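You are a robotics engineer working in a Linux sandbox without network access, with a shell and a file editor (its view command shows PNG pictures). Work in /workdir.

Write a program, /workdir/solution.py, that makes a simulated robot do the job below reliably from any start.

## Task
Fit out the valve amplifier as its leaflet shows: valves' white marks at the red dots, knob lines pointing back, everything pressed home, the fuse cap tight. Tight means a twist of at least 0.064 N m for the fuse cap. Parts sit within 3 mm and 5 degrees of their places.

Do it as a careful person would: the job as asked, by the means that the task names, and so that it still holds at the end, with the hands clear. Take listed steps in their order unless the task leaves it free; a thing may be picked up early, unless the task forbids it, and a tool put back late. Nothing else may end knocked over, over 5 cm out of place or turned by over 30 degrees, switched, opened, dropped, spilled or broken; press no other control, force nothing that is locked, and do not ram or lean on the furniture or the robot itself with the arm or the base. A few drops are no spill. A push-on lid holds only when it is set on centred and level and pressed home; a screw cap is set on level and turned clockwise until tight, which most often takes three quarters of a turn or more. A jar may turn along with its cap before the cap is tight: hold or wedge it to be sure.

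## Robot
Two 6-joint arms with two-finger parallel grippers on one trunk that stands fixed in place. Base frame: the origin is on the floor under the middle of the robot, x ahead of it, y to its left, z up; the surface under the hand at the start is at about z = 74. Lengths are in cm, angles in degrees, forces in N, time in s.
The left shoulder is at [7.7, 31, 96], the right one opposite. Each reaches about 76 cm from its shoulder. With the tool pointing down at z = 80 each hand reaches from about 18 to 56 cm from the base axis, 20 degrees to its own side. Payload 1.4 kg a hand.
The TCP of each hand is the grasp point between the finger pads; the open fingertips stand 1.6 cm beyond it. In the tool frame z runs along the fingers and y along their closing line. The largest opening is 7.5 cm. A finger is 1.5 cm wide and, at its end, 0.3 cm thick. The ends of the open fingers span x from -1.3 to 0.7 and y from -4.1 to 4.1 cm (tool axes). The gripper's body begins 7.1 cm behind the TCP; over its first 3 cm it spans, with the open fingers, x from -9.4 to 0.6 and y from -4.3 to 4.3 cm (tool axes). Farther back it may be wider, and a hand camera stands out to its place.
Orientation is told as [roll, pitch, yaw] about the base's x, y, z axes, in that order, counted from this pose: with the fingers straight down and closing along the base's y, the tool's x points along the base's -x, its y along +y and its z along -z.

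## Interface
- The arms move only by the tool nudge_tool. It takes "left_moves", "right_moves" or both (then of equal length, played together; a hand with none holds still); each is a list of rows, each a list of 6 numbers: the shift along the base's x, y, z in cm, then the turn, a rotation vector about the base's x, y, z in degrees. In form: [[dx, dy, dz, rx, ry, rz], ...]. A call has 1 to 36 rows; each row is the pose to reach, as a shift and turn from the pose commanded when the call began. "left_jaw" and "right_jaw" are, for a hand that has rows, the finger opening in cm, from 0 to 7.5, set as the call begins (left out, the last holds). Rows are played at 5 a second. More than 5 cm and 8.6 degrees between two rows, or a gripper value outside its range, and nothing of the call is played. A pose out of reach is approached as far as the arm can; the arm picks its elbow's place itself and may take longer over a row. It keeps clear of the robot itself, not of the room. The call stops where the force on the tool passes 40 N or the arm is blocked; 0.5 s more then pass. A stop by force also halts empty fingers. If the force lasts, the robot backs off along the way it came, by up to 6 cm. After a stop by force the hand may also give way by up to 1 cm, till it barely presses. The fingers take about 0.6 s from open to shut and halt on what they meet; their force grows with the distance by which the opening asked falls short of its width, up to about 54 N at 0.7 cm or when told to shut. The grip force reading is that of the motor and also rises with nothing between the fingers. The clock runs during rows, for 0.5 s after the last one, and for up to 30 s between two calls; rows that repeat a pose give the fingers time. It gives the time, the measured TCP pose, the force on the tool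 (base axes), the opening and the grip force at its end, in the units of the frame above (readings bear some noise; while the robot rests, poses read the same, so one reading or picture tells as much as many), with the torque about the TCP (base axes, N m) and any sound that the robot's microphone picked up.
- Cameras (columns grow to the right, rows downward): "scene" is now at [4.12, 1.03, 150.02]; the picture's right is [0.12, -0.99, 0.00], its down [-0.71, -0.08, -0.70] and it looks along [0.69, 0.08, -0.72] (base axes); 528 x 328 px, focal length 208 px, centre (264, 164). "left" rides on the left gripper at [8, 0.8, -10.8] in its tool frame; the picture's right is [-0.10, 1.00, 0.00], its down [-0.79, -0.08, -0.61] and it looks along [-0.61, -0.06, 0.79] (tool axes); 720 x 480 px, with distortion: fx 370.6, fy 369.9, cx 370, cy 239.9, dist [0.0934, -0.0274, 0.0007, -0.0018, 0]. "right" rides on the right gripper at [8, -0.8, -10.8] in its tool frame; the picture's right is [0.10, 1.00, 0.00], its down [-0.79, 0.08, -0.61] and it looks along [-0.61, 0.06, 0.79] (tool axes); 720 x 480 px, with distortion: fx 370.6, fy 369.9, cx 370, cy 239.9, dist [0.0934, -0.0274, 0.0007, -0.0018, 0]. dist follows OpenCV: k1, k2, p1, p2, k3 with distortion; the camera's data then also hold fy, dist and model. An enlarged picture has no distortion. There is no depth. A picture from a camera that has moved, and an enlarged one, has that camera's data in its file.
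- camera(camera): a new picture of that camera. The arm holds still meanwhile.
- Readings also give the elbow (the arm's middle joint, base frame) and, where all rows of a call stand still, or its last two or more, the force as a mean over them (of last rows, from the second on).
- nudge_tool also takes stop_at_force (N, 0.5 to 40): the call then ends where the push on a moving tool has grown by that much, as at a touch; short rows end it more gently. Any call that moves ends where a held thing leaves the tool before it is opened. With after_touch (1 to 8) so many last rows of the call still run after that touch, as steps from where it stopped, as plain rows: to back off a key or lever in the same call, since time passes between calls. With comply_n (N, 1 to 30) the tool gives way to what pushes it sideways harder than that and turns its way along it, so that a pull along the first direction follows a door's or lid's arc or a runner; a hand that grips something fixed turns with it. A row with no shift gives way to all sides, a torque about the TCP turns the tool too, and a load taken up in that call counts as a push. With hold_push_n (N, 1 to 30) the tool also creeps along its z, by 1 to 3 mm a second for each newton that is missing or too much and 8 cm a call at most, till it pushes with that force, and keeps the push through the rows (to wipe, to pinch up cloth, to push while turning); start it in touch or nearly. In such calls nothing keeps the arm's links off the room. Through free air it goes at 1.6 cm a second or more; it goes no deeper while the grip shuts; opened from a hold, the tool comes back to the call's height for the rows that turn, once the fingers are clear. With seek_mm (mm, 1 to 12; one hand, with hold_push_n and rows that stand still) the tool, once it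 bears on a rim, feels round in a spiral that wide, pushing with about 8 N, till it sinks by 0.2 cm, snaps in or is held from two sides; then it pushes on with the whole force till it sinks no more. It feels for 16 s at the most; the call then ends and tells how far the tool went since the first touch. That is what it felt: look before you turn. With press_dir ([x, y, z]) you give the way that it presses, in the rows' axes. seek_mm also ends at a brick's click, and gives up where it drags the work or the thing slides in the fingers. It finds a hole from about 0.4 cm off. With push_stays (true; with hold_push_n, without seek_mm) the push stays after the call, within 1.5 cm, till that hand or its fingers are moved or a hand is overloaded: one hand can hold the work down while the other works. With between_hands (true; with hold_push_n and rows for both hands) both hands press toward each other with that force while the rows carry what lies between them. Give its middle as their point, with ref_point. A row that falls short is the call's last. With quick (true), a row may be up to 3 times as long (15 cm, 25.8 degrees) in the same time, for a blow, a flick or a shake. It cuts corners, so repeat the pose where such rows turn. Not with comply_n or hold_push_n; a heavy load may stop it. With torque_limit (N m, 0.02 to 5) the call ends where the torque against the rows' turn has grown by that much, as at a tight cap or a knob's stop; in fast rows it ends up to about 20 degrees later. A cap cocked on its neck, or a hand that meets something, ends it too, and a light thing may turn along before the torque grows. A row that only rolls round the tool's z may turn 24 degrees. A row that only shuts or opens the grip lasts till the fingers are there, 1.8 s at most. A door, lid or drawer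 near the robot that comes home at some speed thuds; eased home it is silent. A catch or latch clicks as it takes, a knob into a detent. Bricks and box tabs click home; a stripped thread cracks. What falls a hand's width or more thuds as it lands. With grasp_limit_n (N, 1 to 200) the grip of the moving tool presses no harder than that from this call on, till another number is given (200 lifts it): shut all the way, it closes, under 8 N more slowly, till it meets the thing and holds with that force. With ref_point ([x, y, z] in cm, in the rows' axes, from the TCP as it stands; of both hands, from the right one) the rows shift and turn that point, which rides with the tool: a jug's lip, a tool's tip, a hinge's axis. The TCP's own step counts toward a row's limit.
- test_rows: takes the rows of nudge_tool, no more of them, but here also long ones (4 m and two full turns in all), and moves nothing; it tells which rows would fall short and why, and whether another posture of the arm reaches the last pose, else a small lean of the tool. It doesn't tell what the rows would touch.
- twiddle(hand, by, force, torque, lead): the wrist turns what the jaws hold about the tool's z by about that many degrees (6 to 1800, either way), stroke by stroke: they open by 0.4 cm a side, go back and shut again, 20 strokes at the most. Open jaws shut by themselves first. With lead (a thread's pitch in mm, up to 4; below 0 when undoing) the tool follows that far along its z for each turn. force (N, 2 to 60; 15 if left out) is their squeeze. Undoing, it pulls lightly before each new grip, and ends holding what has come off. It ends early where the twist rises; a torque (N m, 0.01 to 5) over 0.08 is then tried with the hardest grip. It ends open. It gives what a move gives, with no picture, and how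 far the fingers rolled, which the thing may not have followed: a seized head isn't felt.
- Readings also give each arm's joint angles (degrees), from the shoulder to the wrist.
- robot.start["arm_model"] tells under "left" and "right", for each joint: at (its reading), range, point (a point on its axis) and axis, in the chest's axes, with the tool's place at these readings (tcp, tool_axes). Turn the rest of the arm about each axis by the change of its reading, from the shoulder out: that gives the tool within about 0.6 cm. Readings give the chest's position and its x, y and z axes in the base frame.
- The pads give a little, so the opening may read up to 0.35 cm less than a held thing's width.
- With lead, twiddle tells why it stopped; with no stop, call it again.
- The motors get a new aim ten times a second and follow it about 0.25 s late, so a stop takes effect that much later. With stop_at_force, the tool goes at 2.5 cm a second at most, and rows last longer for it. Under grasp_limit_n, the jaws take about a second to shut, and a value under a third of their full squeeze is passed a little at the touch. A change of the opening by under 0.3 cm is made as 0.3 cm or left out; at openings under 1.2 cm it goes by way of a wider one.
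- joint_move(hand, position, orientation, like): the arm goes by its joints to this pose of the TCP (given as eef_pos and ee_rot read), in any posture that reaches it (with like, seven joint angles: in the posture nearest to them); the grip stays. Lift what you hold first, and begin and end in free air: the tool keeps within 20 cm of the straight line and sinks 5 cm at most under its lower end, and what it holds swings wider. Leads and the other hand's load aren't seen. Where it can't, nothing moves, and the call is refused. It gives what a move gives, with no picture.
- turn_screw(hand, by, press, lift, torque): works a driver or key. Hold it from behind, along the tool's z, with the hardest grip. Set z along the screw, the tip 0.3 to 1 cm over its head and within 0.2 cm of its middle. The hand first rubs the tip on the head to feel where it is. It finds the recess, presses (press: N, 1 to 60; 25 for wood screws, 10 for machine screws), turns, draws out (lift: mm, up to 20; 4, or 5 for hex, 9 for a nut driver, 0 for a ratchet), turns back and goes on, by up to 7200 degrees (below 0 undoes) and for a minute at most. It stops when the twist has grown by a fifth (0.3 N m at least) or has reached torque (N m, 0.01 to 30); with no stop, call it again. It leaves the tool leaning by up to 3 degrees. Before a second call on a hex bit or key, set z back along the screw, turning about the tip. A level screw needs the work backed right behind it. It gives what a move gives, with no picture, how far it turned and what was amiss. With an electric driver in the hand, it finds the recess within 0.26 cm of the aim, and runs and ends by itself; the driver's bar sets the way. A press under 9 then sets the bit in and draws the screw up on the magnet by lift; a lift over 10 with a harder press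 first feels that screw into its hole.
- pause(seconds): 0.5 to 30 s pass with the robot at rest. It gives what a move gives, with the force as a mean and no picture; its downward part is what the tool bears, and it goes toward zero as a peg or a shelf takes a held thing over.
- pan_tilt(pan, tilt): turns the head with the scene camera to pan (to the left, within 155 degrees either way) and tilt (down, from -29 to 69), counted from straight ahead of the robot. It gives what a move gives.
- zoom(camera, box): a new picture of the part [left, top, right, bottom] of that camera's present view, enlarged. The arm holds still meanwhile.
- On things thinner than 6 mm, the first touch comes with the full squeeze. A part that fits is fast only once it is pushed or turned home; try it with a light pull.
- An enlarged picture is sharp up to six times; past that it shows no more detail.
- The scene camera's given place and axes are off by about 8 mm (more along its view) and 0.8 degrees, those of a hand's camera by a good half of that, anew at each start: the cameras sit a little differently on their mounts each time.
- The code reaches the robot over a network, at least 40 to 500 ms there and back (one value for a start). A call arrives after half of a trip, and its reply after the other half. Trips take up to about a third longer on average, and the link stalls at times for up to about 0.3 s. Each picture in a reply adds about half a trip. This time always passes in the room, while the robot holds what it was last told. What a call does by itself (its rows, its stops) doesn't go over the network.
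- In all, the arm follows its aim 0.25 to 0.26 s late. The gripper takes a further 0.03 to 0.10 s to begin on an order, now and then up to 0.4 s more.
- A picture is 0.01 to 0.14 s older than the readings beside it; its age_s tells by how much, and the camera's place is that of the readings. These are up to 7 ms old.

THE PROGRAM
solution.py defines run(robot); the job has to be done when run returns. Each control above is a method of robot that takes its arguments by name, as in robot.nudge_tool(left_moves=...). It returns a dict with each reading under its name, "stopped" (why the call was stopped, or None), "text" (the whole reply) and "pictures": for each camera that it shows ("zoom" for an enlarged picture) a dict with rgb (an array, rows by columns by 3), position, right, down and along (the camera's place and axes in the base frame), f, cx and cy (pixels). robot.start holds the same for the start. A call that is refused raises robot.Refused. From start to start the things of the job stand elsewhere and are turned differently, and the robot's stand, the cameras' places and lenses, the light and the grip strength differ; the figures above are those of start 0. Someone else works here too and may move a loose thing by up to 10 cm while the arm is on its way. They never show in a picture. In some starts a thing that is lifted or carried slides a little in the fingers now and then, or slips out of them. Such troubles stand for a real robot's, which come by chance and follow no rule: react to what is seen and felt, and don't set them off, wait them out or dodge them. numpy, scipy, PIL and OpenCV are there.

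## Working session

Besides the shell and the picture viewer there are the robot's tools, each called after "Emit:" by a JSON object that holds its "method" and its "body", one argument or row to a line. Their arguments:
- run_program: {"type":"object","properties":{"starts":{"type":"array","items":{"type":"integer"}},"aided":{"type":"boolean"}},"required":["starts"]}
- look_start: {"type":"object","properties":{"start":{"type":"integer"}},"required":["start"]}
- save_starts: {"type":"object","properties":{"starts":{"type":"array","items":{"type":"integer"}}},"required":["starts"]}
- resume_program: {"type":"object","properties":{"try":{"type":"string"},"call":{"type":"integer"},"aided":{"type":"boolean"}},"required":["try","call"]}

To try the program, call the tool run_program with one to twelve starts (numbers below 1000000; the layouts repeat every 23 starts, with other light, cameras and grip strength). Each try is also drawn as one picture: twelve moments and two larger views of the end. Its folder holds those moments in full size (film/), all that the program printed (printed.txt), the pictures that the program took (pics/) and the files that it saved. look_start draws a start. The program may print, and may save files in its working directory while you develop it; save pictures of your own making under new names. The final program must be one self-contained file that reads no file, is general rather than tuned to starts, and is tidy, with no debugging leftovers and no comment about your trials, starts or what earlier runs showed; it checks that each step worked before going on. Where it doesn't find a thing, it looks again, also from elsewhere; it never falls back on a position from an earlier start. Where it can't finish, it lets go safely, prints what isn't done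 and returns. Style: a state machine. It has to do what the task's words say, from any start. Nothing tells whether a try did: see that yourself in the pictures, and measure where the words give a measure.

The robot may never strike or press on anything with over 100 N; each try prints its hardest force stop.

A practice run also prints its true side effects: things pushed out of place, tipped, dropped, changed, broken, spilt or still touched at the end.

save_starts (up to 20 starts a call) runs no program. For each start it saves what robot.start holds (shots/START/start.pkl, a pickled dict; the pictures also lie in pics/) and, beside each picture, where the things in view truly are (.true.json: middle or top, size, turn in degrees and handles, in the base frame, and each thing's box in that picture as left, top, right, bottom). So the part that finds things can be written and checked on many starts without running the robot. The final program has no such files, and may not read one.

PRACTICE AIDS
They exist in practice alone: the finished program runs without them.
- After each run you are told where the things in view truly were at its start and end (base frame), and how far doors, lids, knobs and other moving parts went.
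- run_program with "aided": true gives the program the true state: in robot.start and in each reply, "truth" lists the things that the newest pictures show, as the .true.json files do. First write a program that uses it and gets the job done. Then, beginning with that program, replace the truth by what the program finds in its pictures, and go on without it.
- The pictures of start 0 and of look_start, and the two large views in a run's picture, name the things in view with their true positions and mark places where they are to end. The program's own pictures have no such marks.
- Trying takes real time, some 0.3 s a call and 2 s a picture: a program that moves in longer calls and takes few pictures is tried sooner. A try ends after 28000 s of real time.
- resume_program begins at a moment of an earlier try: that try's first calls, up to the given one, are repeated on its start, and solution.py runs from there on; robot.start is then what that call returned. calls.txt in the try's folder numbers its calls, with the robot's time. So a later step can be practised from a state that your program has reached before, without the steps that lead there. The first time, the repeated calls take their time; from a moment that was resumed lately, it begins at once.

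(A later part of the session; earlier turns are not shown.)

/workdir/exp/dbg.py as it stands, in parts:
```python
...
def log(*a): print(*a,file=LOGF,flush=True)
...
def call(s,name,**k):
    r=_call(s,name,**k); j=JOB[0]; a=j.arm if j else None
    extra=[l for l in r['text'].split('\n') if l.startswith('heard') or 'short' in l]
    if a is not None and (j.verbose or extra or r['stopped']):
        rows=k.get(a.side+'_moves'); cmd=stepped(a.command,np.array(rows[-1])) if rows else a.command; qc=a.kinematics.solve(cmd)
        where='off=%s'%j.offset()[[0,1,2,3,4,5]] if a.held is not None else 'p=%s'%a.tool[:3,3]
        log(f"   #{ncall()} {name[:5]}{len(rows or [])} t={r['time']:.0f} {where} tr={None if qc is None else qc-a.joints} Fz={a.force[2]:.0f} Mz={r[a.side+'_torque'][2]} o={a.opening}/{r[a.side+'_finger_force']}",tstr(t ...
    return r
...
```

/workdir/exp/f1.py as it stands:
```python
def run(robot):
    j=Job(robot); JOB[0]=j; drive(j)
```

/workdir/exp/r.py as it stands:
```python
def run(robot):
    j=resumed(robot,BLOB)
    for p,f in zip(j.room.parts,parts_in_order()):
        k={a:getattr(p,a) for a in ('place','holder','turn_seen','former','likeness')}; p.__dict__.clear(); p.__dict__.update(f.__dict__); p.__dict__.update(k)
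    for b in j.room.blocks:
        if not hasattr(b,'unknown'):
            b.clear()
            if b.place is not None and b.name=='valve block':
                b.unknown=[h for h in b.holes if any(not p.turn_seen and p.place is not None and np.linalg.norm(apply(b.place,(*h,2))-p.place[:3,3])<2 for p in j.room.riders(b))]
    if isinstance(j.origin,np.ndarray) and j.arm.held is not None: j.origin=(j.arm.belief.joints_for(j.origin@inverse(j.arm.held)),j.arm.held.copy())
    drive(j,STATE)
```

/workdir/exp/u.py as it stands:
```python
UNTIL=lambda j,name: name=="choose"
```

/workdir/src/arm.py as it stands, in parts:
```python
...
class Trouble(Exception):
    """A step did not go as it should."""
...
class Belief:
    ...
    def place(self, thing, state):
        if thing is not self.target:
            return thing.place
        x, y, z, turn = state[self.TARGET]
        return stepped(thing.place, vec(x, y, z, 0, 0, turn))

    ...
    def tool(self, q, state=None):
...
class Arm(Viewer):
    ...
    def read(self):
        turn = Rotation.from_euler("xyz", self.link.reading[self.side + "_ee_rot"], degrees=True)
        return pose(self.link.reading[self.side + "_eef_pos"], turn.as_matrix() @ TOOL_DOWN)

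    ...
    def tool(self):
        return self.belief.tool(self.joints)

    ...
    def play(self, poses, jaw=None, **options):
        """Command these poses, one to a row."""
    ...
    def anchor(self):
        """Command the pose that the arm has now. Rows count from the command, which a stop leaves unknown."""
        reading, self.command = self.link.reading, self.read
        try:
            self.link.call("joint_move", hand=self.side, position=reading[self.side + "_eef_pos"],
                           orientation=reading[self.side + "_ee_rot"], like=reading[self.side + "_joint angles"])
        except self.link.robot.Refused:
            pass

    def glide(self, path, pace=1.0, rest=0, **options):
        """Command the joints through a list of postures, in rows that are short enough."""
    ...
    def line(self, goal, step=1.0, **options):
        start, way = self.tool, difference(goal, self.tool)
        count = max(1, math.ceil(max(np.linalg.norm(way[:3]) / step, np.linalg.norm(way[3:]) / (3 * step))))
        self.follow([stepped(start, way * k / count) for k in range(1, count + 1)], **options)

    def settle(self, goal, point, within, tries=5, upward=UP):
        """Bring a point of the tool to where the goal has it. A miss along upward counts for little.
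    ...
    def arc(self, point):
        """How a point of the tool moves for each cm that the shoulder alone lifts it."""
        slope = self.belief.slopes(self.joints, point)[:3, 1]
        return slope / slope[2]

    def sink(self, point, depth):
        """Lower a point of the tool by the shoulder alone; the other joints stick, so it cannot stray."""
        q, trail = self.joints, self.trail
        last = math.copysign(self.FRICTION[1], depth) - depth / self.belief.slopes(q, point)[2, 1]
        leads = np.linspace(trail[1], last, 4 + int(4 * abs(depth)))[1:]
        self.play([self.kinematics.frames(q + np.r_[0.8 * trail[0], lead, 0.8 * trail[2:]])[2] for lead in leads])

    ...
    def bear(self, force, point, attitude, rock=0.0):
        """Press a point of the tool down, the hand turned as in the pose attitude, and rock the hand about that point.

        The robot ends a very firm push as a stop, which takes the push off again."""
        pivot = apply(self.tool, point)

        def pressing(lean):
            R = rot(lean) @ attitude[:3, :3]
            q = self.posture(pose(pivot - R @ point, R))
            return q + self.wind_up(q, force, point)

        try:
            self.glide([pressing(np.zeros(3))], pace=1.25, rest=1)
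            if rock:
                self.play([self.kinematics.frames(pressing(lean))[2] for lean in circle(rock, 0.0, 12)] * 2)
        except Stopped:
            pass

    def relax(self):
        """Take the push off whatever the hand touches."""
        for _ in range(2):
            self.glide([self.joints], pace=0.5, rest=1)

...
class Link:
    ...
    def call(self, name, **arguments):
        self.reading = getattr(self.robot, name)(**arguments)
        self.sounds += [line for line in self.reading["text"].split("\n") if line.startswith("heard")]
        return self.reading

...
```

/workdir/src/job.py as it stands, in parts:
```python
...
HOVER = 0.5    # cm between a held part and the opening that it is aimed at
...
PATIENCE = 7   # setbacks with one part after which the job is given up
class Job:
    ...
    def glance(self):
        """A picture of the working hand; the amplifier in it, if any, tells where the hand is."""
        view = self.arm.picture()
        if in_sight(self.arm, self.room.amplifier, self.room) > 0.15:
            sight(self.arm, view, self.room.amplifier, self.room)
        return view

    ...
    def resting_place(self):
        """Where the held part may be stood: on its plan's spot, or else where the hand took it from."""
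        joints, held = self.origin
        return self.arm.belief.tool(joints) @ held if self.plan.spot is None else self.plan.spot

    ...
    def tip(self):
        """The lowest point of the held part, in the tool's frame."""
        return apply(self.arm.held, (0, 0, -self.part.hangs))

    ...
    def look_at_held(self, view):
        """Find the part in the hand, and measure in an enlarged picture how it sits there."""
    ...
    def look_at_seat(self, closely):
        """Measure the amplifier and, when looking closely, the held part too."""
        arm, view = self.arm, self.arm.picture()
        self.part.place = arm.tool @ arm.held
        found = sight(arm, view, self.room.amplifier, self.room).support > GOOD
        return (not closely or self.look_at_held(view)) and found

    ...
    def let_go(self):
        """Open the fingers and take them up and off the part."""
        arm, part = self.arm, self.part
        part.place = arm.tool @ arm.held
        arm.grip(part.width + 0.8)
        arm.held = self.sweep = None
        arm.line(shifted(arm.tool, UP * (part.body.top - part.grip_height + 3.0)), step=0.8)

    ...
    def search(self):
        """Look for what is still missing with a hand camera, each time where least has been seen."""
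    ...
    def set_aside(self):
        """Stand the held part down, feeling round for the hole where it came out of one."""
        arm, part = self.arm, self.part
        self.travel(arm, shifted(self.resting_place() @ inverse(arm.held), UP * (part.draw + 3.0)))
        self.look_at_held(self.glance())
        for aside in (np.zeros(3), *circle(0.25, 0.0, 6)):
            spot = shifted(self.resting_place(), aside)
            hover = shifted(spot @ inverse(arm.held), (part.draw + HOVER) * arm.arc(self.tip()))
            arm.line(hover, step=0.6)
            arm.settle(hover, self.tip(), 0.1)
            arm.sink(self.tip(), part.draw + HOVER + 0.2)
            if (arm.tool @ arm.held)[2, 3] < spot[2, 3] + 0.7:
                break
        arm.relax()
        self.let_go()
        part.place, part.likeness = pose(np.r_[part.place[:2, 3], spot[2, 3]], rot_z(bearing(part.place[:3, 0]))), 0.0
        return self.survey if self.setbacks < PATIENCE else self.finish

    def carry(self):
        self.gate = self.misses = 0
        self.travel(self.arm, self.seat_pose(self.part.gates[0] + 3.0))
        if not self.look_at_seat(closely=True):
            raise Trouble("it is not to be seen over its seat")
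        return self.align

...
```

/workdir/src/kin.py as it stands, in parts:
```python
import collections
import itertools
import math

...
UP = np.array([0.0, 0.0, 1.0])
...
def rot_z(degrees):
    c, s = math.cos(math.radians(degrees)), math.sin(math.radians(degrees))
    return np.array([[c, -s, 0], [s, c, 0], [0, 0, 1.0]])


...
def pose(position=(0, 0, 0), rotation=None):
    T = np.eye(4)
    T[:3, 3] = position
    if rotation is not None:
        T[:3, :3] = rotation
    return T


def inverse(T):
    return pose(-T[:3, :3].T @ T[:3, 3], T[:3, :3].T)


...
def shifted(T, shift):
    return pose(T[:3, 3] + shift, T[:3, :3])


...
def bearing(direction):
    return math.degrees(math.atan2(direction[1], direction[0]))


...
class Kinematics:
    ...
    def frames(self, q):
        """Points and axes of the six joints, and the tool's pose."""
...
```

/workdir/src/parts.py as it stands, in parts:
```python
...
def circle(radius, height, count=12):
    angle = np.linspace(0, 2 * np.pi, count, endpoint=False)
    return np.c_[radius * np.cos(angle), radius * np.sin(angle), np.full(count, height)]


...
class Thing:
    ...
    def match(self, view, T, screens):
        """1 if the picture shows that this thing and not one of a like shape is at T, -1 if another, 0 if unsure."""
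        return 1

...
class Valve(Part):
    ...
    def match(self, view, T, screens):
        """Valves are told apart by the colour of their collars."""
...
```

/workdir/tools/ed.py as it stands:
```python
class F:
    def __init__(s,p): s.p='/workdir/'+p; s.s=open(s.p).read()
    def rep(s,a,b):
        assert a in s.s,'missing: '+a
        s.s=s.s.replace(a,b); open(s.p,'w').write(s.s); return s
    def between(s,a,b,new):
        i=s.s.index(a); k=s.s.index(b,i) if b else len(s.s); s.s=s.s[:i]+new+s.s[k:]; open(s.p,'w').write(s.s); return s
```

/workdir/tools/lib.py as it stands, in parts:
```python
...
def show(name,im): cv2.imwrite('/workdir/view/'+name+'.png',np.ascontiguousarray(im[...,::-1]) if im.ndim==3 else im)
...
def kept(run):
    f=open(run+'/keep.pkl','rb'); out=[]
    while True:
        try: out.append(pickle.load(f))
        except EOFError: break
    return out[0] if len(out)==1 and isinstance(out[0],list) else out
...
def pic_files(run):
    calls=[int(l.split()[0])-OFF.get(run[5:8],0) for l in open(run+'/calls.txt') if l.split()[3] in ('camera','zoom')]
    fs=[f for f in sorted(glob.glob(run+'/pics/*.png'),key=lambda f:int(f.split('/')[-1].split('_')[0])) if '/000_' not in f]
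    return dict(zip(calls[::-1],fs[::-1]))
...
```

```bash
cd /workdir && cat > /tmp/e.py <<'EOF'
exec(open('/workdir/tools/ed.py').read())
J=F('src/job.py')
J.rep('''        if not self.look_at_seat(closely=True):
            raise Trouble("it is not to be seen over its seat")
''','''        if not self.look_at_held(self.glance()):
            raise Trouble("it is not to be seen between the fingers")
''')
J.between('''        for aside in (np.zeros(3), *circle''','''        return self.survey if self.setbacks < PATIENCE''','''        for aside in (np.zeros(3), *circle(0.25, 0.0, 6)):
            spot = shifted(self.resting_place(), aside)
            goal = spot @ inverse(arm.held)
            hover = shifted(goal, part.draw * UP + HOVER * arm.arc(self.tip()))
            arm.line(hover, step=0.6)
            arm.settle(hover, self.tip(), 0.1)
            arm.sink(self.tip(), HOVER + 0.2)
            if part.draw:
                arm.line(goal, step=0.3)
            if arm.tool[2, 3] < goal[2, 3] + 0.7:
                break
        arm.relax()
        self.let_go()
        part.place, part.likeness = pose(np.r_[part.place[:2, 3], spot[2, 3]], rot_z(bearing(part.place[:3, 0]))), 0.0
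''')
EOF
python3 /tmp/e.py; python3 tools/blob.py 041:97 237; ./b.sh exp/blob.py exp/u.py exp/r.py
```

```text
runs/041_start97 set_aside driver 41128
```

Emit:
{"method": "resume_program", "body": {
  "try": "041_start97",
  "call": 237,
  "aided": true
}}

```text
start 97: the program ran to its end; ended at 426 s after 45 calls; force stops 0; side effects: none; picture: runs/042_start97/film.png
truly, at the start (base frame, cm): glass fuse middle [53.6, 21.3, 76.0], turned -94.0 degrees; small driver valve middle [47.3, -26.0, 79.0], turned -49.0 degrees; black output valve middle [47.8, -18.8, 79.9], turned -64.0 degrees; black output valve middle [54.5, -26.5, 79.9], turned -134.0 degrees; red rectifier valve middle [55.0, -19.3, 79.6], turned -114.0 degrees; valve shield middle [68.3, 20.1, 78.8], turned -76.0 degrees; fuse cap middle [53.7, 29.4, 75.1], turned -83.0 degrees; large knob middle [36.3, 10.3, 74.9], turned -39.0 degrees; small knob middle [57.4, -34.3, 74.9], turned -157.0 degrees; valve amplifier middle [54.0, 2.0, 79.7], turned -90.0 degrees; fuse block middle [53.6, 21.3, 74.8], turned -94.0 degrees; black key middle [48.2, 34.0, 75.3], turned -89.0 degrees; white f key middle [50.7, 39.0, 74.8], turned -91.0 degrees; valve block middle [51.2, -22.7, 75.0], turned -94.0 degrees; black key middle [60.0, 34.0, 75.3], turned -88.0 degrees
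truly, at the end (base frame, cm): glass fuse middle [53.6, 21.3, 76.0], turned -94.0 degrees; small driver valve middle [49.2, -24.3, 77.5], turned -35.0 degrees; black output valve middle [53.8, -1.1, 84.9], turned -90.0 degrees; black output valve middle [53.8, 4.7, 84.9], turned -90.0 degrees; red rectifier valve middle [53.8, -6.9, 84.6], turned -90.0 degrees; valve shield middle [68.3, 20.1, 78.8], turned -76.0 degrees; fuse cap middle [53.7, 29.4, 75.1], turned -83.0 degrees; large knob middle [36.3, 10.3, 74.9], turned -39.0 degrees; small knob middle [57.4, -34.3, 74.9], turned -157.0 degrees; black key middle [48.2, 34.0, 75.3], turned -89.0 degrees; white f key middle [50.7, 39.0, 74.8], turned -91.0 degrees; white high c key middle [50.7, 44.4, 74.8], turned -91.0 degrees; white d key middle [50.7, 49.8, 74.8], turned -92.0 degrees; white a key middle [50.7, 55.2, 74.8], turned -92.0 degrees; valve block middle [51.1, -22.6, 75.0], turned -94.0 degrees; fuse block middle [53.6, 21.3, 74.8], turned -94.0 degrees
Not fitted: driver, shield, fuse, fuse cap, small knob, large knob
```

```bash
cd /workdir && cut -c1-190 runs/042_start97/log.txt | head -14; ls runs/042_start97/pics | head; python3 - <<'EOF'
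exec(open('/workdir/tools/lib.py').read())
run='runs/041_start97'; F=pic_files(run)
ks=[k for k in kept(run) if k['kind']=='state' and k['name']=='survey']
print([k['n'] for k in ks]); print([n for n in sorted(F) if n>170][:20])
ims=[cv2.imread(F[n])[...,::-1] for n in (239,)]
show('a',ims[0])
EOF
```

```text
[237] set_aside driver t=363 cpu=0 
   #238 nudge17 t=368 off=[ -6.48 -36.79  -0.13  -0.36  -0.31  40.53] tr=[ 0.1   0.58  0.22 -0.33 -0.39 -0.15] Fz=2 Mz=-0.02 o=2.65/30.2 T(47.4, -26.1, 83.9)/41/1 
  #239 sight amplifier 0.48/229 dtool=[-0.  0. -0.  0. -0.  0.]  off=[ -6.48 -36.79  -0.13  -0.36  -0.31  40.53] 0.5s
  #239 slid driver 0.63/381 dtool=[0. 0. 0. 0. 0. 0.] dheld=[0. 0. 0. 0. 0. 0.] off=[ -6.48 -36.79  -0.13  -0.36  -0.31  40.53] 1.8s
  #240 held driver 0.87/320 dtool=[0. 0. 0. 0. 0. 0.] dheld=[-0.11 -0.03  0.05  0.06 -0.46  0.76] off=[ -6.55 -36.88  -0.08  -0.14  -0.72  41.29] 0.1s
   #241 nudge5 t=373 off=[ -6.54 -36.6   -3.24   0.16   0.07  40.95] tr=[ 0.22  0.56  0.1  -0.09  0.33  0.31] Fz=1 Mz=0.03 o=2.65/29.8 T(47.4, -26.0, 80.7)/40/1 
   #242 nudge1 t=374 off=[ -6.54 -36.63  -3.31   0.17   0.19  40.92] tr=[ 0.2   0.29  0.19 -0.51  0.23  0.28] Fz=1 Mz=0.07 o=2.65/30.0 T(47.4, -26.0, 80.6)/40/1 
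   #243 nudge1 t=374 off=[ -6.38 -36.55  -3.22   0.03  -0.36  41.07] tr=[ 0.08  0.35 -0.05 -0.22 -0.15  0.23] Fz=0 Mz=-0.03 o=2.65/29.9 T(47.6, -25.9, 80.7)/40/1 
   #244 nudge5 t=376 off=[ -6.52 -36.62  -3.59   0.16   0.07  40.85] tr=[ 0.14  1.35 -0.17  0.08 -0.26  0.05] Fz=5 Mz=-0.02 o=2.65/30.7 T(47.5, -25.9, 80.4)/40/1 
   #245 nudge5 t=378 off=[ -6.28 -36.22  -3.67   1.16  -1.48  41.4 ] tr=[ 0.45  2.15  0.91 -1.38  1.42 -0.33] Fz=9 Mz=-0.05 o=2.65/30.2 T(47.6, -25.8, 80.4)/41/3 
   #246 nudge2 t=379 off=[ -6.63 -36.56  -3.37   0.24   0.47  40.95] tr=[ 0.16 -0.76 -1.03  0.38  0.22 -0.19] Fz=-2 Mz=0.01 o=2.65/30.1 T(47.2, -26.1, 80.5)/40/5 
   #247 nudge1 t=380 off=[ -5.89 -36.65  -2.99  -0.26  -0.65  40.92] tr=[ 0.18 -0.65 -0.14 -0.75  0.21  0.52] Fz=-1 Mz=-0.02 o=2.65/30.7 T(47.9, -26.1, 80.9)/40/5 
   #248 nudge1 t=381 off=[ -6.21 -36.64  -3.1   -0.01  -0.03  40.83] tr=[ 0.13 -0.46 -0.23  0.15  0.08  0.32] Fz=-0 Mz=-0.01 o=2.65/29.8 T(47.7, -26.1, 80.8)/40/5 
   #249 nudge5 t=382 off=[ -6.6  -36.52  -3.67   0.56   1.02  40.84] tr=[ 0.    1.01 -0.14 -0.18  0.08  0.12] Fz=2 Mz=0.05 o=2.65/30.6 T(47.4, -26.0, 80.3)/40/6 
278_right.json
278_right.png
279_zoom.json
279_zoom.png
[8, 62, 115, 155, 177, 187, 197, 207, 217, 227]
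[174, 175, 180, 181, 182, 184, 185, 190, 191, 192, 194, 195, 200, 201, 202, 204, 205, 210, 211, 212]
```

View /workdir/view/a.png

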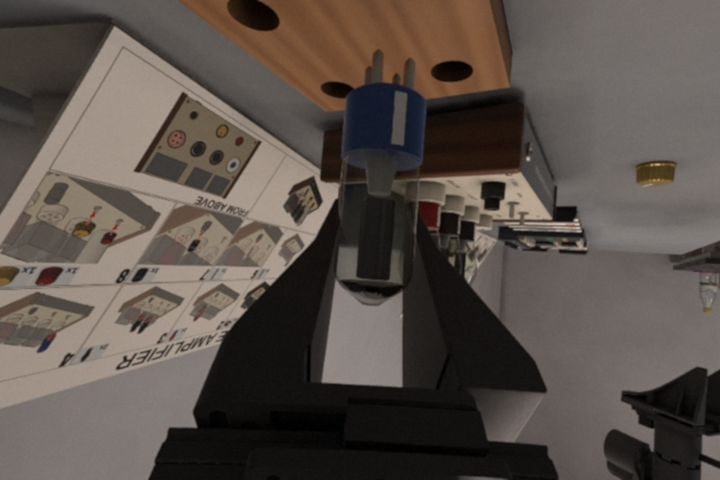

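```bash
cd /workdir && cat > /tmp/e.py <<'EOF'
exec(open('/workdir/tools/ed.py').read())
J=F('src/job.py')
J.between('''        for aside in (np.zeros(3), *circle''','''        return self.survey if self.setbacks < PATIENCE''','''        spot = self.resting_place()
        hover = shifted(spot @ inverse(arm.held), part.draw * UP + HOVER * arm.arc(self.tip()))
        arm.line(hover, step=0.6)
        arm.settle(hover, self.tip(), 0.1)
        arm.sink(self.tip(), HOVER + 0.2)
        if part.draw:
            arm.feel_for_hole()
        arm.relax()
        self.let_go()
        part.place, part.likeness = pose(np.r_[part.place[:2, 3], spot[2, 3]], rot_z(bearing(part.place[:3, 0]))), 0.0
''')
F('src/arm.py').rep('''    def relax(self):''','''    def feel_for_hole(self):
        """Press lightly down and round, until what the hand holds sinks in."""
        self.play([self.command] * 2, hold_push_n=6, seek_mm=5, press_dir=[0, 0, -1])
        self.anchor()

    def relax(self):''')
EOF
python3 /tmp/e.py; sed -i "s/if l.startswith('heard') or 'short' in l\]/if l.startswith('heard') or 'short' in l or 'seek_mm' in k and not l.startswith(('left','right','chest','head','time'))]/" exp/dbg.py; ./b.sh exp/blob.py exp/u.py exp/r.py
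```

```text
(no output)
```

Emit:
{"method": "resume_program", "body": {
  "try": "041_start97",
  "call": 237,
  "aided": true
}}

```text
start 97: the program ran to its end; ended at 389 s after 14 calls; force stops 0; side effects: amp driver is still touched; picture: runs/043_start97/film.png
truly, at the start (base frame, cm): glass fuse middle [53.6, 21.3, 76.0], turned -94.0 degrees; small driver valve middle [47.3, -26.0, 79.0], turned -49.0 degrees; black output valve middle [47.8, -18.8, 79.9], turned -64.0 degrees; black output valve middle [54.5, -26.5, 79.9], turned -134.0 degrees; red rectifier valve middle [55.0, -19.3, 79.6], turned -114.0 degrees; valve shield middle [68.3, 20.1, 78.8], turned -76.0 degrees; fuse cap middle [53.7, 29.4, 75.1], turned -83.0 degrees; large knob middle [36.3, 10.3, 74.9], turned -39.0 degrees; small knob middle [57.4, -34.3, 74.9], turned -157.0 degrees; valve amplifier middle [54.0, 2.0, 79.7], turned -90.0 degrees; fuse block middle [53.6, 21.3, 74.8], turned -94.0 degrees; black key middle [48.2, 34.0, 75.3], turned -89.0 degrees; white f key middle [50.7, 39.0, 74.8], turned -91.0 degrees; valve block middle [51.2, -22.7, 75.0], turned -94.0 degrees; black key middle [60.0, 34.0, 75.3], turned -88.0 degrees
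truly, at the end (base frame, cm): glass fuse middle [53.6, 21.3, 76.0], turned -94.0 degrees; small driver valve middle [47.2, -26.0, 79.1], turned -49.0 degrees; black output valve middle [53.8, -1.1, 84.9], turned -90.0 degrees; black output valve middle [53.8, 4.7, 84.9], turned -90.0 degrees; red rectifier valve middle [53.8, -6.9, 84.6], turned -90.0 degrees; valve shield middle [68.3, 20.1, 78.8], turned -76.0 degrees; fuse cap middle [53.7, 29.4, 75.1], turned -83.0 degrees; large knob middle [36.3, 10.3, 74.9], turned -39.0 degrees; small knob middle [57.4, -34.3, 74.9], turned -157.0 degrees; valve block middle [51.0, -22.7, 75.0], turned -94.0 degrees; valve amplifier middle [54.0, 2.0, 79.7], turned -90.0 degrees; black key middle [48.2, 34.0, 75.3], turned -89.0 degrees; white f key middle [50.7, 39.0, 74.8], turned -91.0 degrees; white high c key middle [50.7, 44.4, 74.8], turned -91.0 degrees; white d key middle [50.7, 49.8, 74.8], turned -92.0 degrees; amplifier leaflet middle [79.8, -9.8, 87.3], turned -106.0 degrees
driver: the right arm stopped in row 2 (right hand): it sank and bears again, or is held from two sides; the commanded pose is now the measured one
driver: there is no free way
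driver: there is no free way
driver: there is no free way
Not fitted: driver, shield, fuse, fuse cap, small knob, large knob
```

```bash
cd /workdir && cut -c1-420 runs/043_start97/log.txt | tail -n +6 | head -14
```

```text
   #241 nudge5 t=372 off=[ -6.49 -36.58  -3.34   0.12   0.39  40.98] tr=[ 0.06  0.4   0.41 -0.53 -0.49  0.45] Fz=1 Mz=-0.01 o=2.65/29.8 T(47.4, -25.9, 80.7)/41/0 
   #242 nudge1 t=373 off=[ -6.31 -36.67  -3.33  -0.     0.33  40.44] tr=[ 0.05  0.27  0.36 -0.41 -0.07  0.17] Fz=0 Mz=0.08 o=2.65/30.0 T(47.6, -26.0, 80.7)/40/0 
   #243 nudge5 t=375 off=[ -6.5  -36.64  -3.68   0.24   0.7   40.49] tr=[ 0.06  1.37  0.15 -0.2   0.03  0.18] Fz=5 Mz=-0.03 o=2.65/29.9 T(47.4, -26.0, 80.4)/40/0 
   #244 nudge2 t=381 off=[ -6.65 -36.59  -4.92   2.52  -0.74  41.62] tr=[ 1.51 -1.16 -0.72  2.57  3.57  1.5 ] Fz=6 Mz=0.02 o=2.65/29.8 T(47.2, -26.0, 79.1)/41/2 stopped in row 2 (right hand): it sank and bears again, or is held from two sides; the commanded pose is now the measured one the right tool went since the first touch: [-0.2, -0.02, -1.29] stops so far: 3 stopped in row 2 (right hand): it sank and bears agai
   #245 joint0 t=382 off=[ -6.65 -36.55  -4.91   2.52  -0.74  41.62] tr=[-0.06  0.03 -0.03  0.05 -0.03 -0.08] Fz=-0 Mz=0.02 o=2.65/29.9 T(47.2, -26.0, 79.1)/41/2 
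TROUBLE set_aside driver Stopped('the right arm stopped in row 2 (right hand): it sank and bears again, or is held from two sides; the commanded pose is now the measured one')
[245] recover driver t=382 cpu=3 
   #246 joint0 t=383 off=[ -6.65 -36.55  -4.91   2.52  -0.74  41.62] tr=[-0.06  0.03 -0.03  0.05 -0.03 -0.08] Fz=0 Mz=-0.01 o=2.65/29.8 T(47.2, -26.0, 79.1)/41/2 
   #247 joint0 t=384 off=[ -6.62 -36.53  -4.92   2.52  -0.74  41.72] tr=[-0.02 -0.09  0.14 -0.11  0.04  0.09] Fz=0 Mz=0.01 o=2.65/30.2 T(47.2, -26.0, 79.1)/41/2 
[247] set_aside driver t=384 cpu=3 
TROUBLE set_aside driver Trouble('there is no free way')
[247] recover driver t=384 cpu=4 
   #248 joint0 t=386 off=[ -6.62 -36.53  -4.92   2.52  -0.74  41.72] tr=[-0.02 -0.09  0.14 -0.11  0.04  0.09] Fz=-1 Mz=0.04 o=2.65/30.2 T(47.2, -26.0, 79.1)/41/2 
   #249 joint0 t=386 off=[ -6.62 -36.53  -4.92   2.52  -0.74  41.72] tr=[0. 0. 0. 0. 0. 0.] Fz=0 Mz=0.01 o=2.65/30.0 T(47.2, -26.0, 79.1)/41/2 
```

```bash
cd /workdir && cat > /tmp/e.py <<'EOF'
exec(open('/workdir/tools/ed.py').read())
A=F('src/arm.py')
A.rep('''        self.play([self.command] * 2, hold_push_n=6, seek_mm=5, press_dir=[0, 0, -1])
        self.anchor()
''','''        with contextlib.suppress(Stopped):
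            self.play([self.command] * 2, hold_push_n=6, seek_mm=5, press_dir=[0, 0, -1])
            self.anchor()
''').rep('''        try:
            self.glide([pressing(np.zeros(3))], pace=1.25, rest=1)
            if rock:
                self.play([self.kinematics.frames(pressing(lean))[2] for lean in circle(rock, 0.0, 12)] * 2)
        except Stopped:
            pass
''','''        with contextlib.suppress(Stopped):
            self.glide([pressing(np.zeros(3))], pace=1.25, rest=1)
            if rock:
                self.play([self.kinematics.frames(pressing(lean))[2] for lean in circle(rock, 0.0, 12)] * 2)
''').rep('''        try:
            self.link.call("joint_move", hand=self.side, position=reading[self.side + "_eef_pos"],
                           orientation=reading[self.side + "_ee_rot"], like=reading[self.side + "_joint angles"])
        except self.link.robot.Refused:
            pass
''','''        with contextlib.suppress(self.link.robot.Refused):
            self.link.call("joint_move", hand=self.side, position=reading[self.side + "_eef_pos"],
                           orientation=reading[self.side + "_ee_rot"], like=reading[self.side + "_joint angles"])
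''')
F('src/kin.py').rep("import collections\n","import collections\nimport contextlib\n")
EOF
python3 /tmp/e.py; ./b.sh exp/f1.py
```

```text
(no output)
```

Emit:
{"method": "run_program", "body": {
  "starts": [80,105,106,97],
  "aided": true
}}

```text
start 80: the program ran to its end; ended at 905 s after 621 calls; force stops 0; side effects: none; picture: runs/044_start80/film.png
truly, at the start (base frame, cm): glass fuse middle [52.3, -23.9, 76.0], turned -112.0 degrees; black output valve middle [19.8, -43.6, 79.9], turned -111.0 degrees; red rectifier valve middle [24.4, -49.2, 79.6], turned -161.0 degrees; valve shield middle [61.6, -30.3, 78.8], turned -126.0 degrees; fuse cap middle [51.9, -15.2, 75.1], turned -129.0 degrees; large knob middle [41.4, -13.2, 74.9], turned -59.0 degrees; valve amplifier middle [39.6, -36.8, 79.7], turned -135.0 degrees; valve block middle [19.3, -48.7, 75.0], turned -141.0 degrees; fuse block middle [52.3, -23.9, 74.8], turned -112.0 degrees; amplifier leaflet middle [48.7, -63.6, 87.3], turned -136.0 degrees; black key middle [58.1, -10.0, 75.3], turned -134.0 degrees; white f key middle [63.4, -8.3, 74.8], turned -136.0 degrees; black key middle [66.5, -18.4, 75.3], turned -133.0 degrees
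truly, at the end (base frame, cm): black output valve middle [37.3, -38.8, 84.9], turned -135.0 degrees; black output valve middle [41.4, -34.7, 84.9], turned -135.0 degrees; red rectifier valve middle [33.2, -42.9, 84.6], turned -135.0 degrees; valve shield middle [45.7, -30.4, 84.0], turned -136.0 degrees; fuse cap middle [29.3, -38.5, 81.6], turned 160.0 degrees; large knob middle [35.4, -32.5, 80.4], turned -136.0 degrees; small knob middle [39.7, -28.1, 80.4], turned -135.0 degrees; valve block middle [19.3, -48.6, 75.0], turned -141.0 degrees; valve amplifier middle [39.6, -36.8, 79.7], turned -135.0 degrees; amplifier leaflet middle [48.7, -63.6, 87.3], turned -136.0 degrees
All parts are fitted.

start 105: the program ran to its end; ended at 1030 s after 579 calls; force stops 0; side effects: none; picture: runs/044_start105/film.png
truly, at the start (base frame, cm): glass fuse middle [26.5, 54.3, 76.0], turned -33.0 degrees; small driver valve middle [57.8, 21.6, 79.0], turned 0.0 degrees; black output valve middle [52.7, 26.7, 79.9], turned -15.0 degrees; black output valve middle [62.9, 26.7, 79.9], turned -85.0 degrees; red rectifier valve middle [57.8, 31.8, 79.6], turned -65.0 degrees; valve shield middle [23.5, 62.3, 78.8], turned -52.0 degrees; large knob middle [19.5, 47.1, 74.9], turned -26.0 degrees; small knob middle [44.8, 13.2, 74.9], turned -79.0 degrees; valve amplifier middle [36.8, 39.6, 79.7], turned -45.0 degrees; fuse block middle [26.5, 54.3, 74.8], turned -33.0 degrees; black key middle [10.0, 58.1, 75.3], turned -44.0 degrees; amplifier leaflet middle [53.5, 58.9, 87.3], turned -46.0 degrees; white f key middle [8.3, 63.4, 74.8], turned -46.0 degrees; valve block middle [57.8, 26.7, 75.0], turned -45.0 degrees; white high c key middle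 [4.5, 67.2, 74.8], turned -46.0 degrees
truly, at the end (base frame, cm): black output valve middle [38.8, 37.3, 84.9], turned -45.0 degrees; black output valve middle [34.7, 41.4, 84.9], turned -45.0 degrees; red rectifier valve middle [42.9, 33.2, 84.6], turned -45.0 degrees; valve shield middle [30.4, 45.7, 84.0], turned -76.0 degrees; fuse cap middle [38.5, 29.3, 81.6], turned -97.0 degrees; large knob middle [32.5, 35.4, 80.4], turned -45.0 degrees; small knob middle [28.1, 39.7, 80.4], turned -44.0 degrees; white f key middle [8.3, 63.4, 74.8], turned -46.0 degrees; white high c key middle [4.5, 67.2, 74.8], turned -46.0 degrees; black key middle [18.4, 66.5, 75.3], turned -43.0 degrees; fuse block middle [26.5, 54.1, 74.8], turned -33.0 degrees; white d key middle [0.6, 71.1, 74.8], turned -47.0 degrees; white a key middle [-3.2, 74.9, 74.8], turned -47.0 degrees; valve amplifier middle [36.8, 39.6, 79.7], turned -45.0 degrees
fuse cap: it is not where it was
All parts are fitted.

start 106: the program ran to its end; ended at 965 s after 588 calls; force stops 0; side effects: none; picture: runs/044_start106/film.png
truly, at the start (base frame, cm): small driver valve middle [16.1, -50.8, 79.0], turned -93.0 degrees; black output valve middle [21.5, -46.0, 79.9], turned -108.0 degrees; black output valve middle [20.9, -56.2, 79.9], turned -178.0 degrees; red rectifier valve middle [26.3, -51.4, 79.6], turned -158.0 degrees; valve shield middle [58.1, -28.9, 78.8], turned -156.0 degrees; fuse cap middle [44.8, -11.0, 75.1], turned -166.0 degrees; large knob middle [35.3, -19.0, 74.9], turned -67.0 degrees; valve block middle [21.2, -51.1, 75.0], turned -138.0 degrees; valve amplifier middle [39.6, -36.8, 79.7], turned -135.0 degrees; black key middle [58.1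, -10.0, 75.3], turned -134.0 degrees; fuse block middle [52.8, -25.1, 74.8], turned -126.0 degrees; white f key middle [63.4, -8.3, 74.8], turned -136.0 degrees
truly, at the end (base frame, cm): black output valve middle [37.3, -38.9, 84.9], turned -135.0 degrees; black output valve middle [41.5, -34.7, 84.9], turned -135.0 degrees; red rectifier valve middle [33.2, -42.9, 84.6], turned -135.0 degrees; valve shield middle [45.7, -30.4, 84.0], turned 167.0 degrees; fuse cap middle [29.3, -38.5, 81.6], turned 108.0 degrees; large knob middle [35.4, -32.5, 80.4], turned -135.0 degrees; small knob middle [39.7, -28.1, 80.4], turned -135.0 degrees; valve block middle [21.1, -51.1, 75.0], turned -138.0 degrees; valve amplifier middle [39.6, -36.8, 79.7], turned -135.0 degrees
All parts are fitted.

start 97: the program ran to its end; ended at 767 s after 544 calls; force stops 0; side effects: none; picture: runs/044_start97/film.png
truly, at the start (base frame, cm): glass fuse middle [53.6, 21.3, 76.0], turned -94.0 degrees; small driver valve middle [47.3, -26.0, 79.0], turned -49.0 degrees; black output valve middle [47.8, -18.8, 79.9], turned -64.0 degrees; black output valve middle [54.5, -26.5, 79.9], turned -134.0 degrees; red rectifier valve middle [55.0, -19.3, 79.6], turned -114.0 degrees; valve shield middle [68.3, 20.1, 78.8], turned -76.0 degrees; fuse cap middle [53.7, 29.4, 75.1], turned -83.0 degrees; large knob middle [36.3, 10.3, 74.9], turned -39.0 degrees; small knob middle [57.4, -34.3, 74.9], turned -157.0 degrees; valve amplifier middle [54.0, 2.0, 79.7], turned -90.0 degrees; fuse block middle [53.6, 21.3, 74.8], turned -94.0 degrees; black key middle [48.2, 34.0, 75.3], turned -89.0 degrees; white f key middle [50.7, 39.0, 74.8], turned -91.0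 degrees; valve block middle [51.2, -22.7, 75.0], turned -94.0 degrees; black key middle [60.0, 34.0, 75.3], turned -88.0 degrees
truly, at the end (base frame, cm): black output valve middle [53.8, -1.1, 84.9], turned -90.0 degrees; black output valve middle [53.8, 4.7, 84.9], turned -90.0 degrees; red rectifier valve middle [53.8, -6.9, 84.6], turned -90.0 degrees; valve shield middle [53.8, 10.8, 84.0], turned -70.0 degrees; fuse cap middle [48.0, -6.5, 81.6], turned -104.0 degrees; large knob middle [48.0, 2.0, 80.4], turned -89.0 degrees; small knob middle [48.0, 8.2, 80.4], turned -90.0 degrees; black key middle [48.2, 34.0, 75.3], turned -89.0 degrees; white f key middle [50.7, 39.0, 74.8], turned -91.0 degrees; white high c key middle [50.7, 44.4, 74.8], turned -91.0 degrees; white d key middle [50.7, 49.8, 74.8], turned -92.0 degrees; white a key middle [50.7, 55.2, 74.8], turned -92.0 degrees; valve block middle [51.0, -22.7, 75.0], turned -94.0 degrees; black key middle [60.0, 34.0, 75.3], turned -88.0 degrees; fuse block middle [53.5, 21.2, 74.8], turned -94.0 degrees
All parts are fitted.
```

```bash
cd /workdir; ls runs/044_start105; grep -B8 -A22 -m1 TROUBLE runs/044_start105/log.txt | cut -c1-200 | grep -v nudge; tail -3 runs/044_start105/calls.txt | cut -c1-200
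```

```text
calls.txt
film
film.png
keep.pkl
log.txt
pics
printed.txt
solution.py
[322] search fuse t=543 cpu=59 
[322] choose fuse t=543 cpu=59 
   #323 joint0 t=546 p=[ 7.66 52.77 99.13] tr=[-0.07 -0.04  0.07 -0.02 -0.1   0.03] Fz=-1 Mz=-0.01 o=1.43/0.0 T(18.9, 53.4, 75.1)/14/0 
   #324 joint0 t=547 p=[ 7.66 52.77 99.13] tr=[-0.07 -0.04  0.07 -0.02 -0.1   0.03] Fz=-0 Mz=-0.01 o=1.43/0.1 T(18.9, 53.4, 75.1)/14/0 
[324] approach fuse cap t=547 cpu=59 ('left', 35, -45, -20, 1.7, None)
  #326 sight amplifier 0.43/129 dtool=[ 0. -0. -0. -0.  0.  0.]   0.3s
  #326 sight fuse cap 0.18/107 dtool=[ 0. -0. -0. -0.  0.  0.] at=[18.17 53.6  74.  ] 45 d=[0. 0. 0. 0.] T(21.0, 58.8, 75.1)/13/0  0.2s
TROUBLE approach fuse cap Trouble('it is not where it was')
[326] recover fuse cap t=552 cpu=60 
   #327 joint0 t=554 p=[13.3  53.56 81.95] tr=[-0.22 -0.09  0.02 -0.17 -0.07  0.12] Fz=0 Mz=0.0 o=3.43/0.0 T(22.4, 62.1, 75.1)/13/0 
   #328 joint0 t=555 p=[13.3  53.57 81.95] tr=[-0.21 -0.11  0.04 -0.17 -0.07  0.13] Fz=0 Mz=-0.02 o=3.43/0.1 T(22.4, 62.1, 75.1)/13/0 
[328] survey fuse cap t=555 cpu=60 
   #330 pan_t0 t=561 p=[ 7.81 52.64 98.84] tr=[-0.   -0.39 -0.5   0.18  0.39  0.42] Fz=-2 Mz=-0.04 o=3.43/0.0 T(22.4, 62.1, 75.1)/13/0 
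  #332 outlook scene eye=[ -0.34   5.36 149.2 ]
  #333 measure amplifier guess=[35.99 39.82] -> [36.05 39.88] 45 s=0.95/245 like=0.77 m=1 0.0s
  #334 measure fuse cap guess=[21.44 61.94] -> [21.59 62.39] 45 s=0.81/108 like=0.83 m=1 0.1s
[334] search fuse cap t=561 cpu=60 
[334] choose fuse cap t=561 cpu=60 
   #335 joint0 t=565 p=[ 7.82 52.67 98.84] tr=[-0.01 -0.07  0.07 -0.    0.   -0.01] Fz=0 Mz=-0.02 o=3.43/0.1 T(22.4, 62.1, 75.1)/13/0 
   #336 joint0 t=566 p=[ 7.82 52.67 98.84] tr=[-0.01 -0.07  0.07 -0.    0.   -0.01] Fz=0 Mz=0.03 o=3.43/0.0 T(22.4, 62.1, 75.1)/13/0 
[336] approach fuse cap t=566 cpu=61 ('left', 35, 0, -20, 1.3, None)
  #338 sight fuse cap 0.92/107 dtool=[-0.07 -0.24 -0.18 -0.52  0.14  0.01] at=[21.6  62.55 74.01] 45 d=[ 0.01  0.16  0.01 -0.01] T(22.4, 62.1, 75.1)/13/0  0.2s
[338] reach fuse cap t=570 cpu=61 
  #342 sight fuse cap 0.94/107 dtool=[-0.06 -0.21 -0.17 -0.47  0.1  -0.01] at=[21.55 62.54 74.01] 45 d=[-0.05 -0.01  0.01  0.  ] T(22.4, 62.1, 75.1)/13/0  0.0s
577 1024.4 s nudge_tool
578 1024.9 s camera
579 1029.4 s nudge_tool
```

```bash
cd /workdir && cat > tools/sum.py <<'EOF'
import sys,re,glob,collections
for r in sys.argv[1:]:
  for d in sorted(glob.glob('/workdir/runs/%s*'%r)):
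    L=open(d+'/log.txt').read().split('\n'); st=None; C=collections.defaultdict(collections.Counter); ev=[]; tw=[]; order=[]
    for l in L:
        m=re.match(r'\[(\d+)\] (\w+) (.*?) t=',l)
        if m:
            st,part,n=m[2],m[3],m[1]; C[part][st]+=1
            if part not in order: order.append(part)
            continue
        if 'TROUBLE' in l or 'Traceback' in l: ev.append('#%s %s'%(n,l[:110]))
        if st=='press' and ' sight amplifier' in l: C[part]['repress']+=1
        if st=='search' and 'outlook' in l: C[part]['looks']+=1
        if st=='inspect' and 'outlook' in l: C[part]['insp']+=1
        if st=='screw' and 'Mz=' in l and int(re.search(r'nudge(\d+)',l)[1] if 'nudge' in l else 0)>7 and float(re.search(r'Fz=(-?\d+)',l)[1])>-50: tw.append(re.search(r'Mz=(\S+)',l)[1])
        m=re.search(r'(slid|held) (.*?) (\d\.\d+)/(\d+).*dheld=\[([^]]*)\]',l)
        if m:
            v=[float(x) for x in m[5].split()]
            if max(map(abs,v[:3]))>0.45 or max(map(abs,v[3:5]))>4.5 or m[1]=='held' and float(m[3])<.62: ev.append('#%s %s %s %s %s'%(l.split()[0][1:],m[1],m[2],m[3],v))
        if 'stopped' in l and st not in('press','insert'): ev.append('%s %s %s'%(l.split()[0],st,l[l.index('stopped'):][:90]))
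    s=''
    for p in order[1:]:
        c=C[p]; x=''.join(' %s%d'%(k,v) for k,v in (('ins',c['insert']-(2 if p=='shield' else 1)),('pr',c['repress']),('insp',c['insp']),('looks',c['looks']),('aside',c['set_aside'])) if v>0)
        if x: s+=' | '+p+x
    print(d[14:],'looks',C['None']['looks'],s,'| cap',C['fuse cap']['screw'],' '.join(tw[-4:]))
    for e in ev[:12]: print('    ',e)
EOF
python3 tools/sum.py 044; cp -r src bak/src_044
```

```text
044_start105 looks 3  | output R pr1 | output L pr1 | driver pr1 | shield pr1 | large knob pr1 aside1 | cap 10 0.06 0.06 0.43 0.41
     #171 held output L 0.83 [0.29, -0.05, -0.01, -1.02, -4.83, 0.03]
     #272 slid shield 0.91 [0.91, -0.11, 0.02, -0.89, -7.53, 0.06]
     #324 TROUBLE approach fuse cap Trouble('it is not where it was')
044_start106 looks 1  | rectifier pr1 insp1 | output L pr1 | driver insp1 | small knob pr1 | large knob pr1 | cap 17 0.02 0.0 0.16 0.3
044_start80 looks 6  | rectifier insp1 | output R insp2 | driver insp2 | shield pr1 | small knob pr1 | large knob pr1 | cap 16 0.01 0.05 0.39 0.3
     #286 slid shield 0.94 [0.79, 0.01, 0.02, 0.11, -6.58, 0.02]
044_start97 looks 0  | shield pr1 | cap 12 0.02 0.08 0.41 0.38
```

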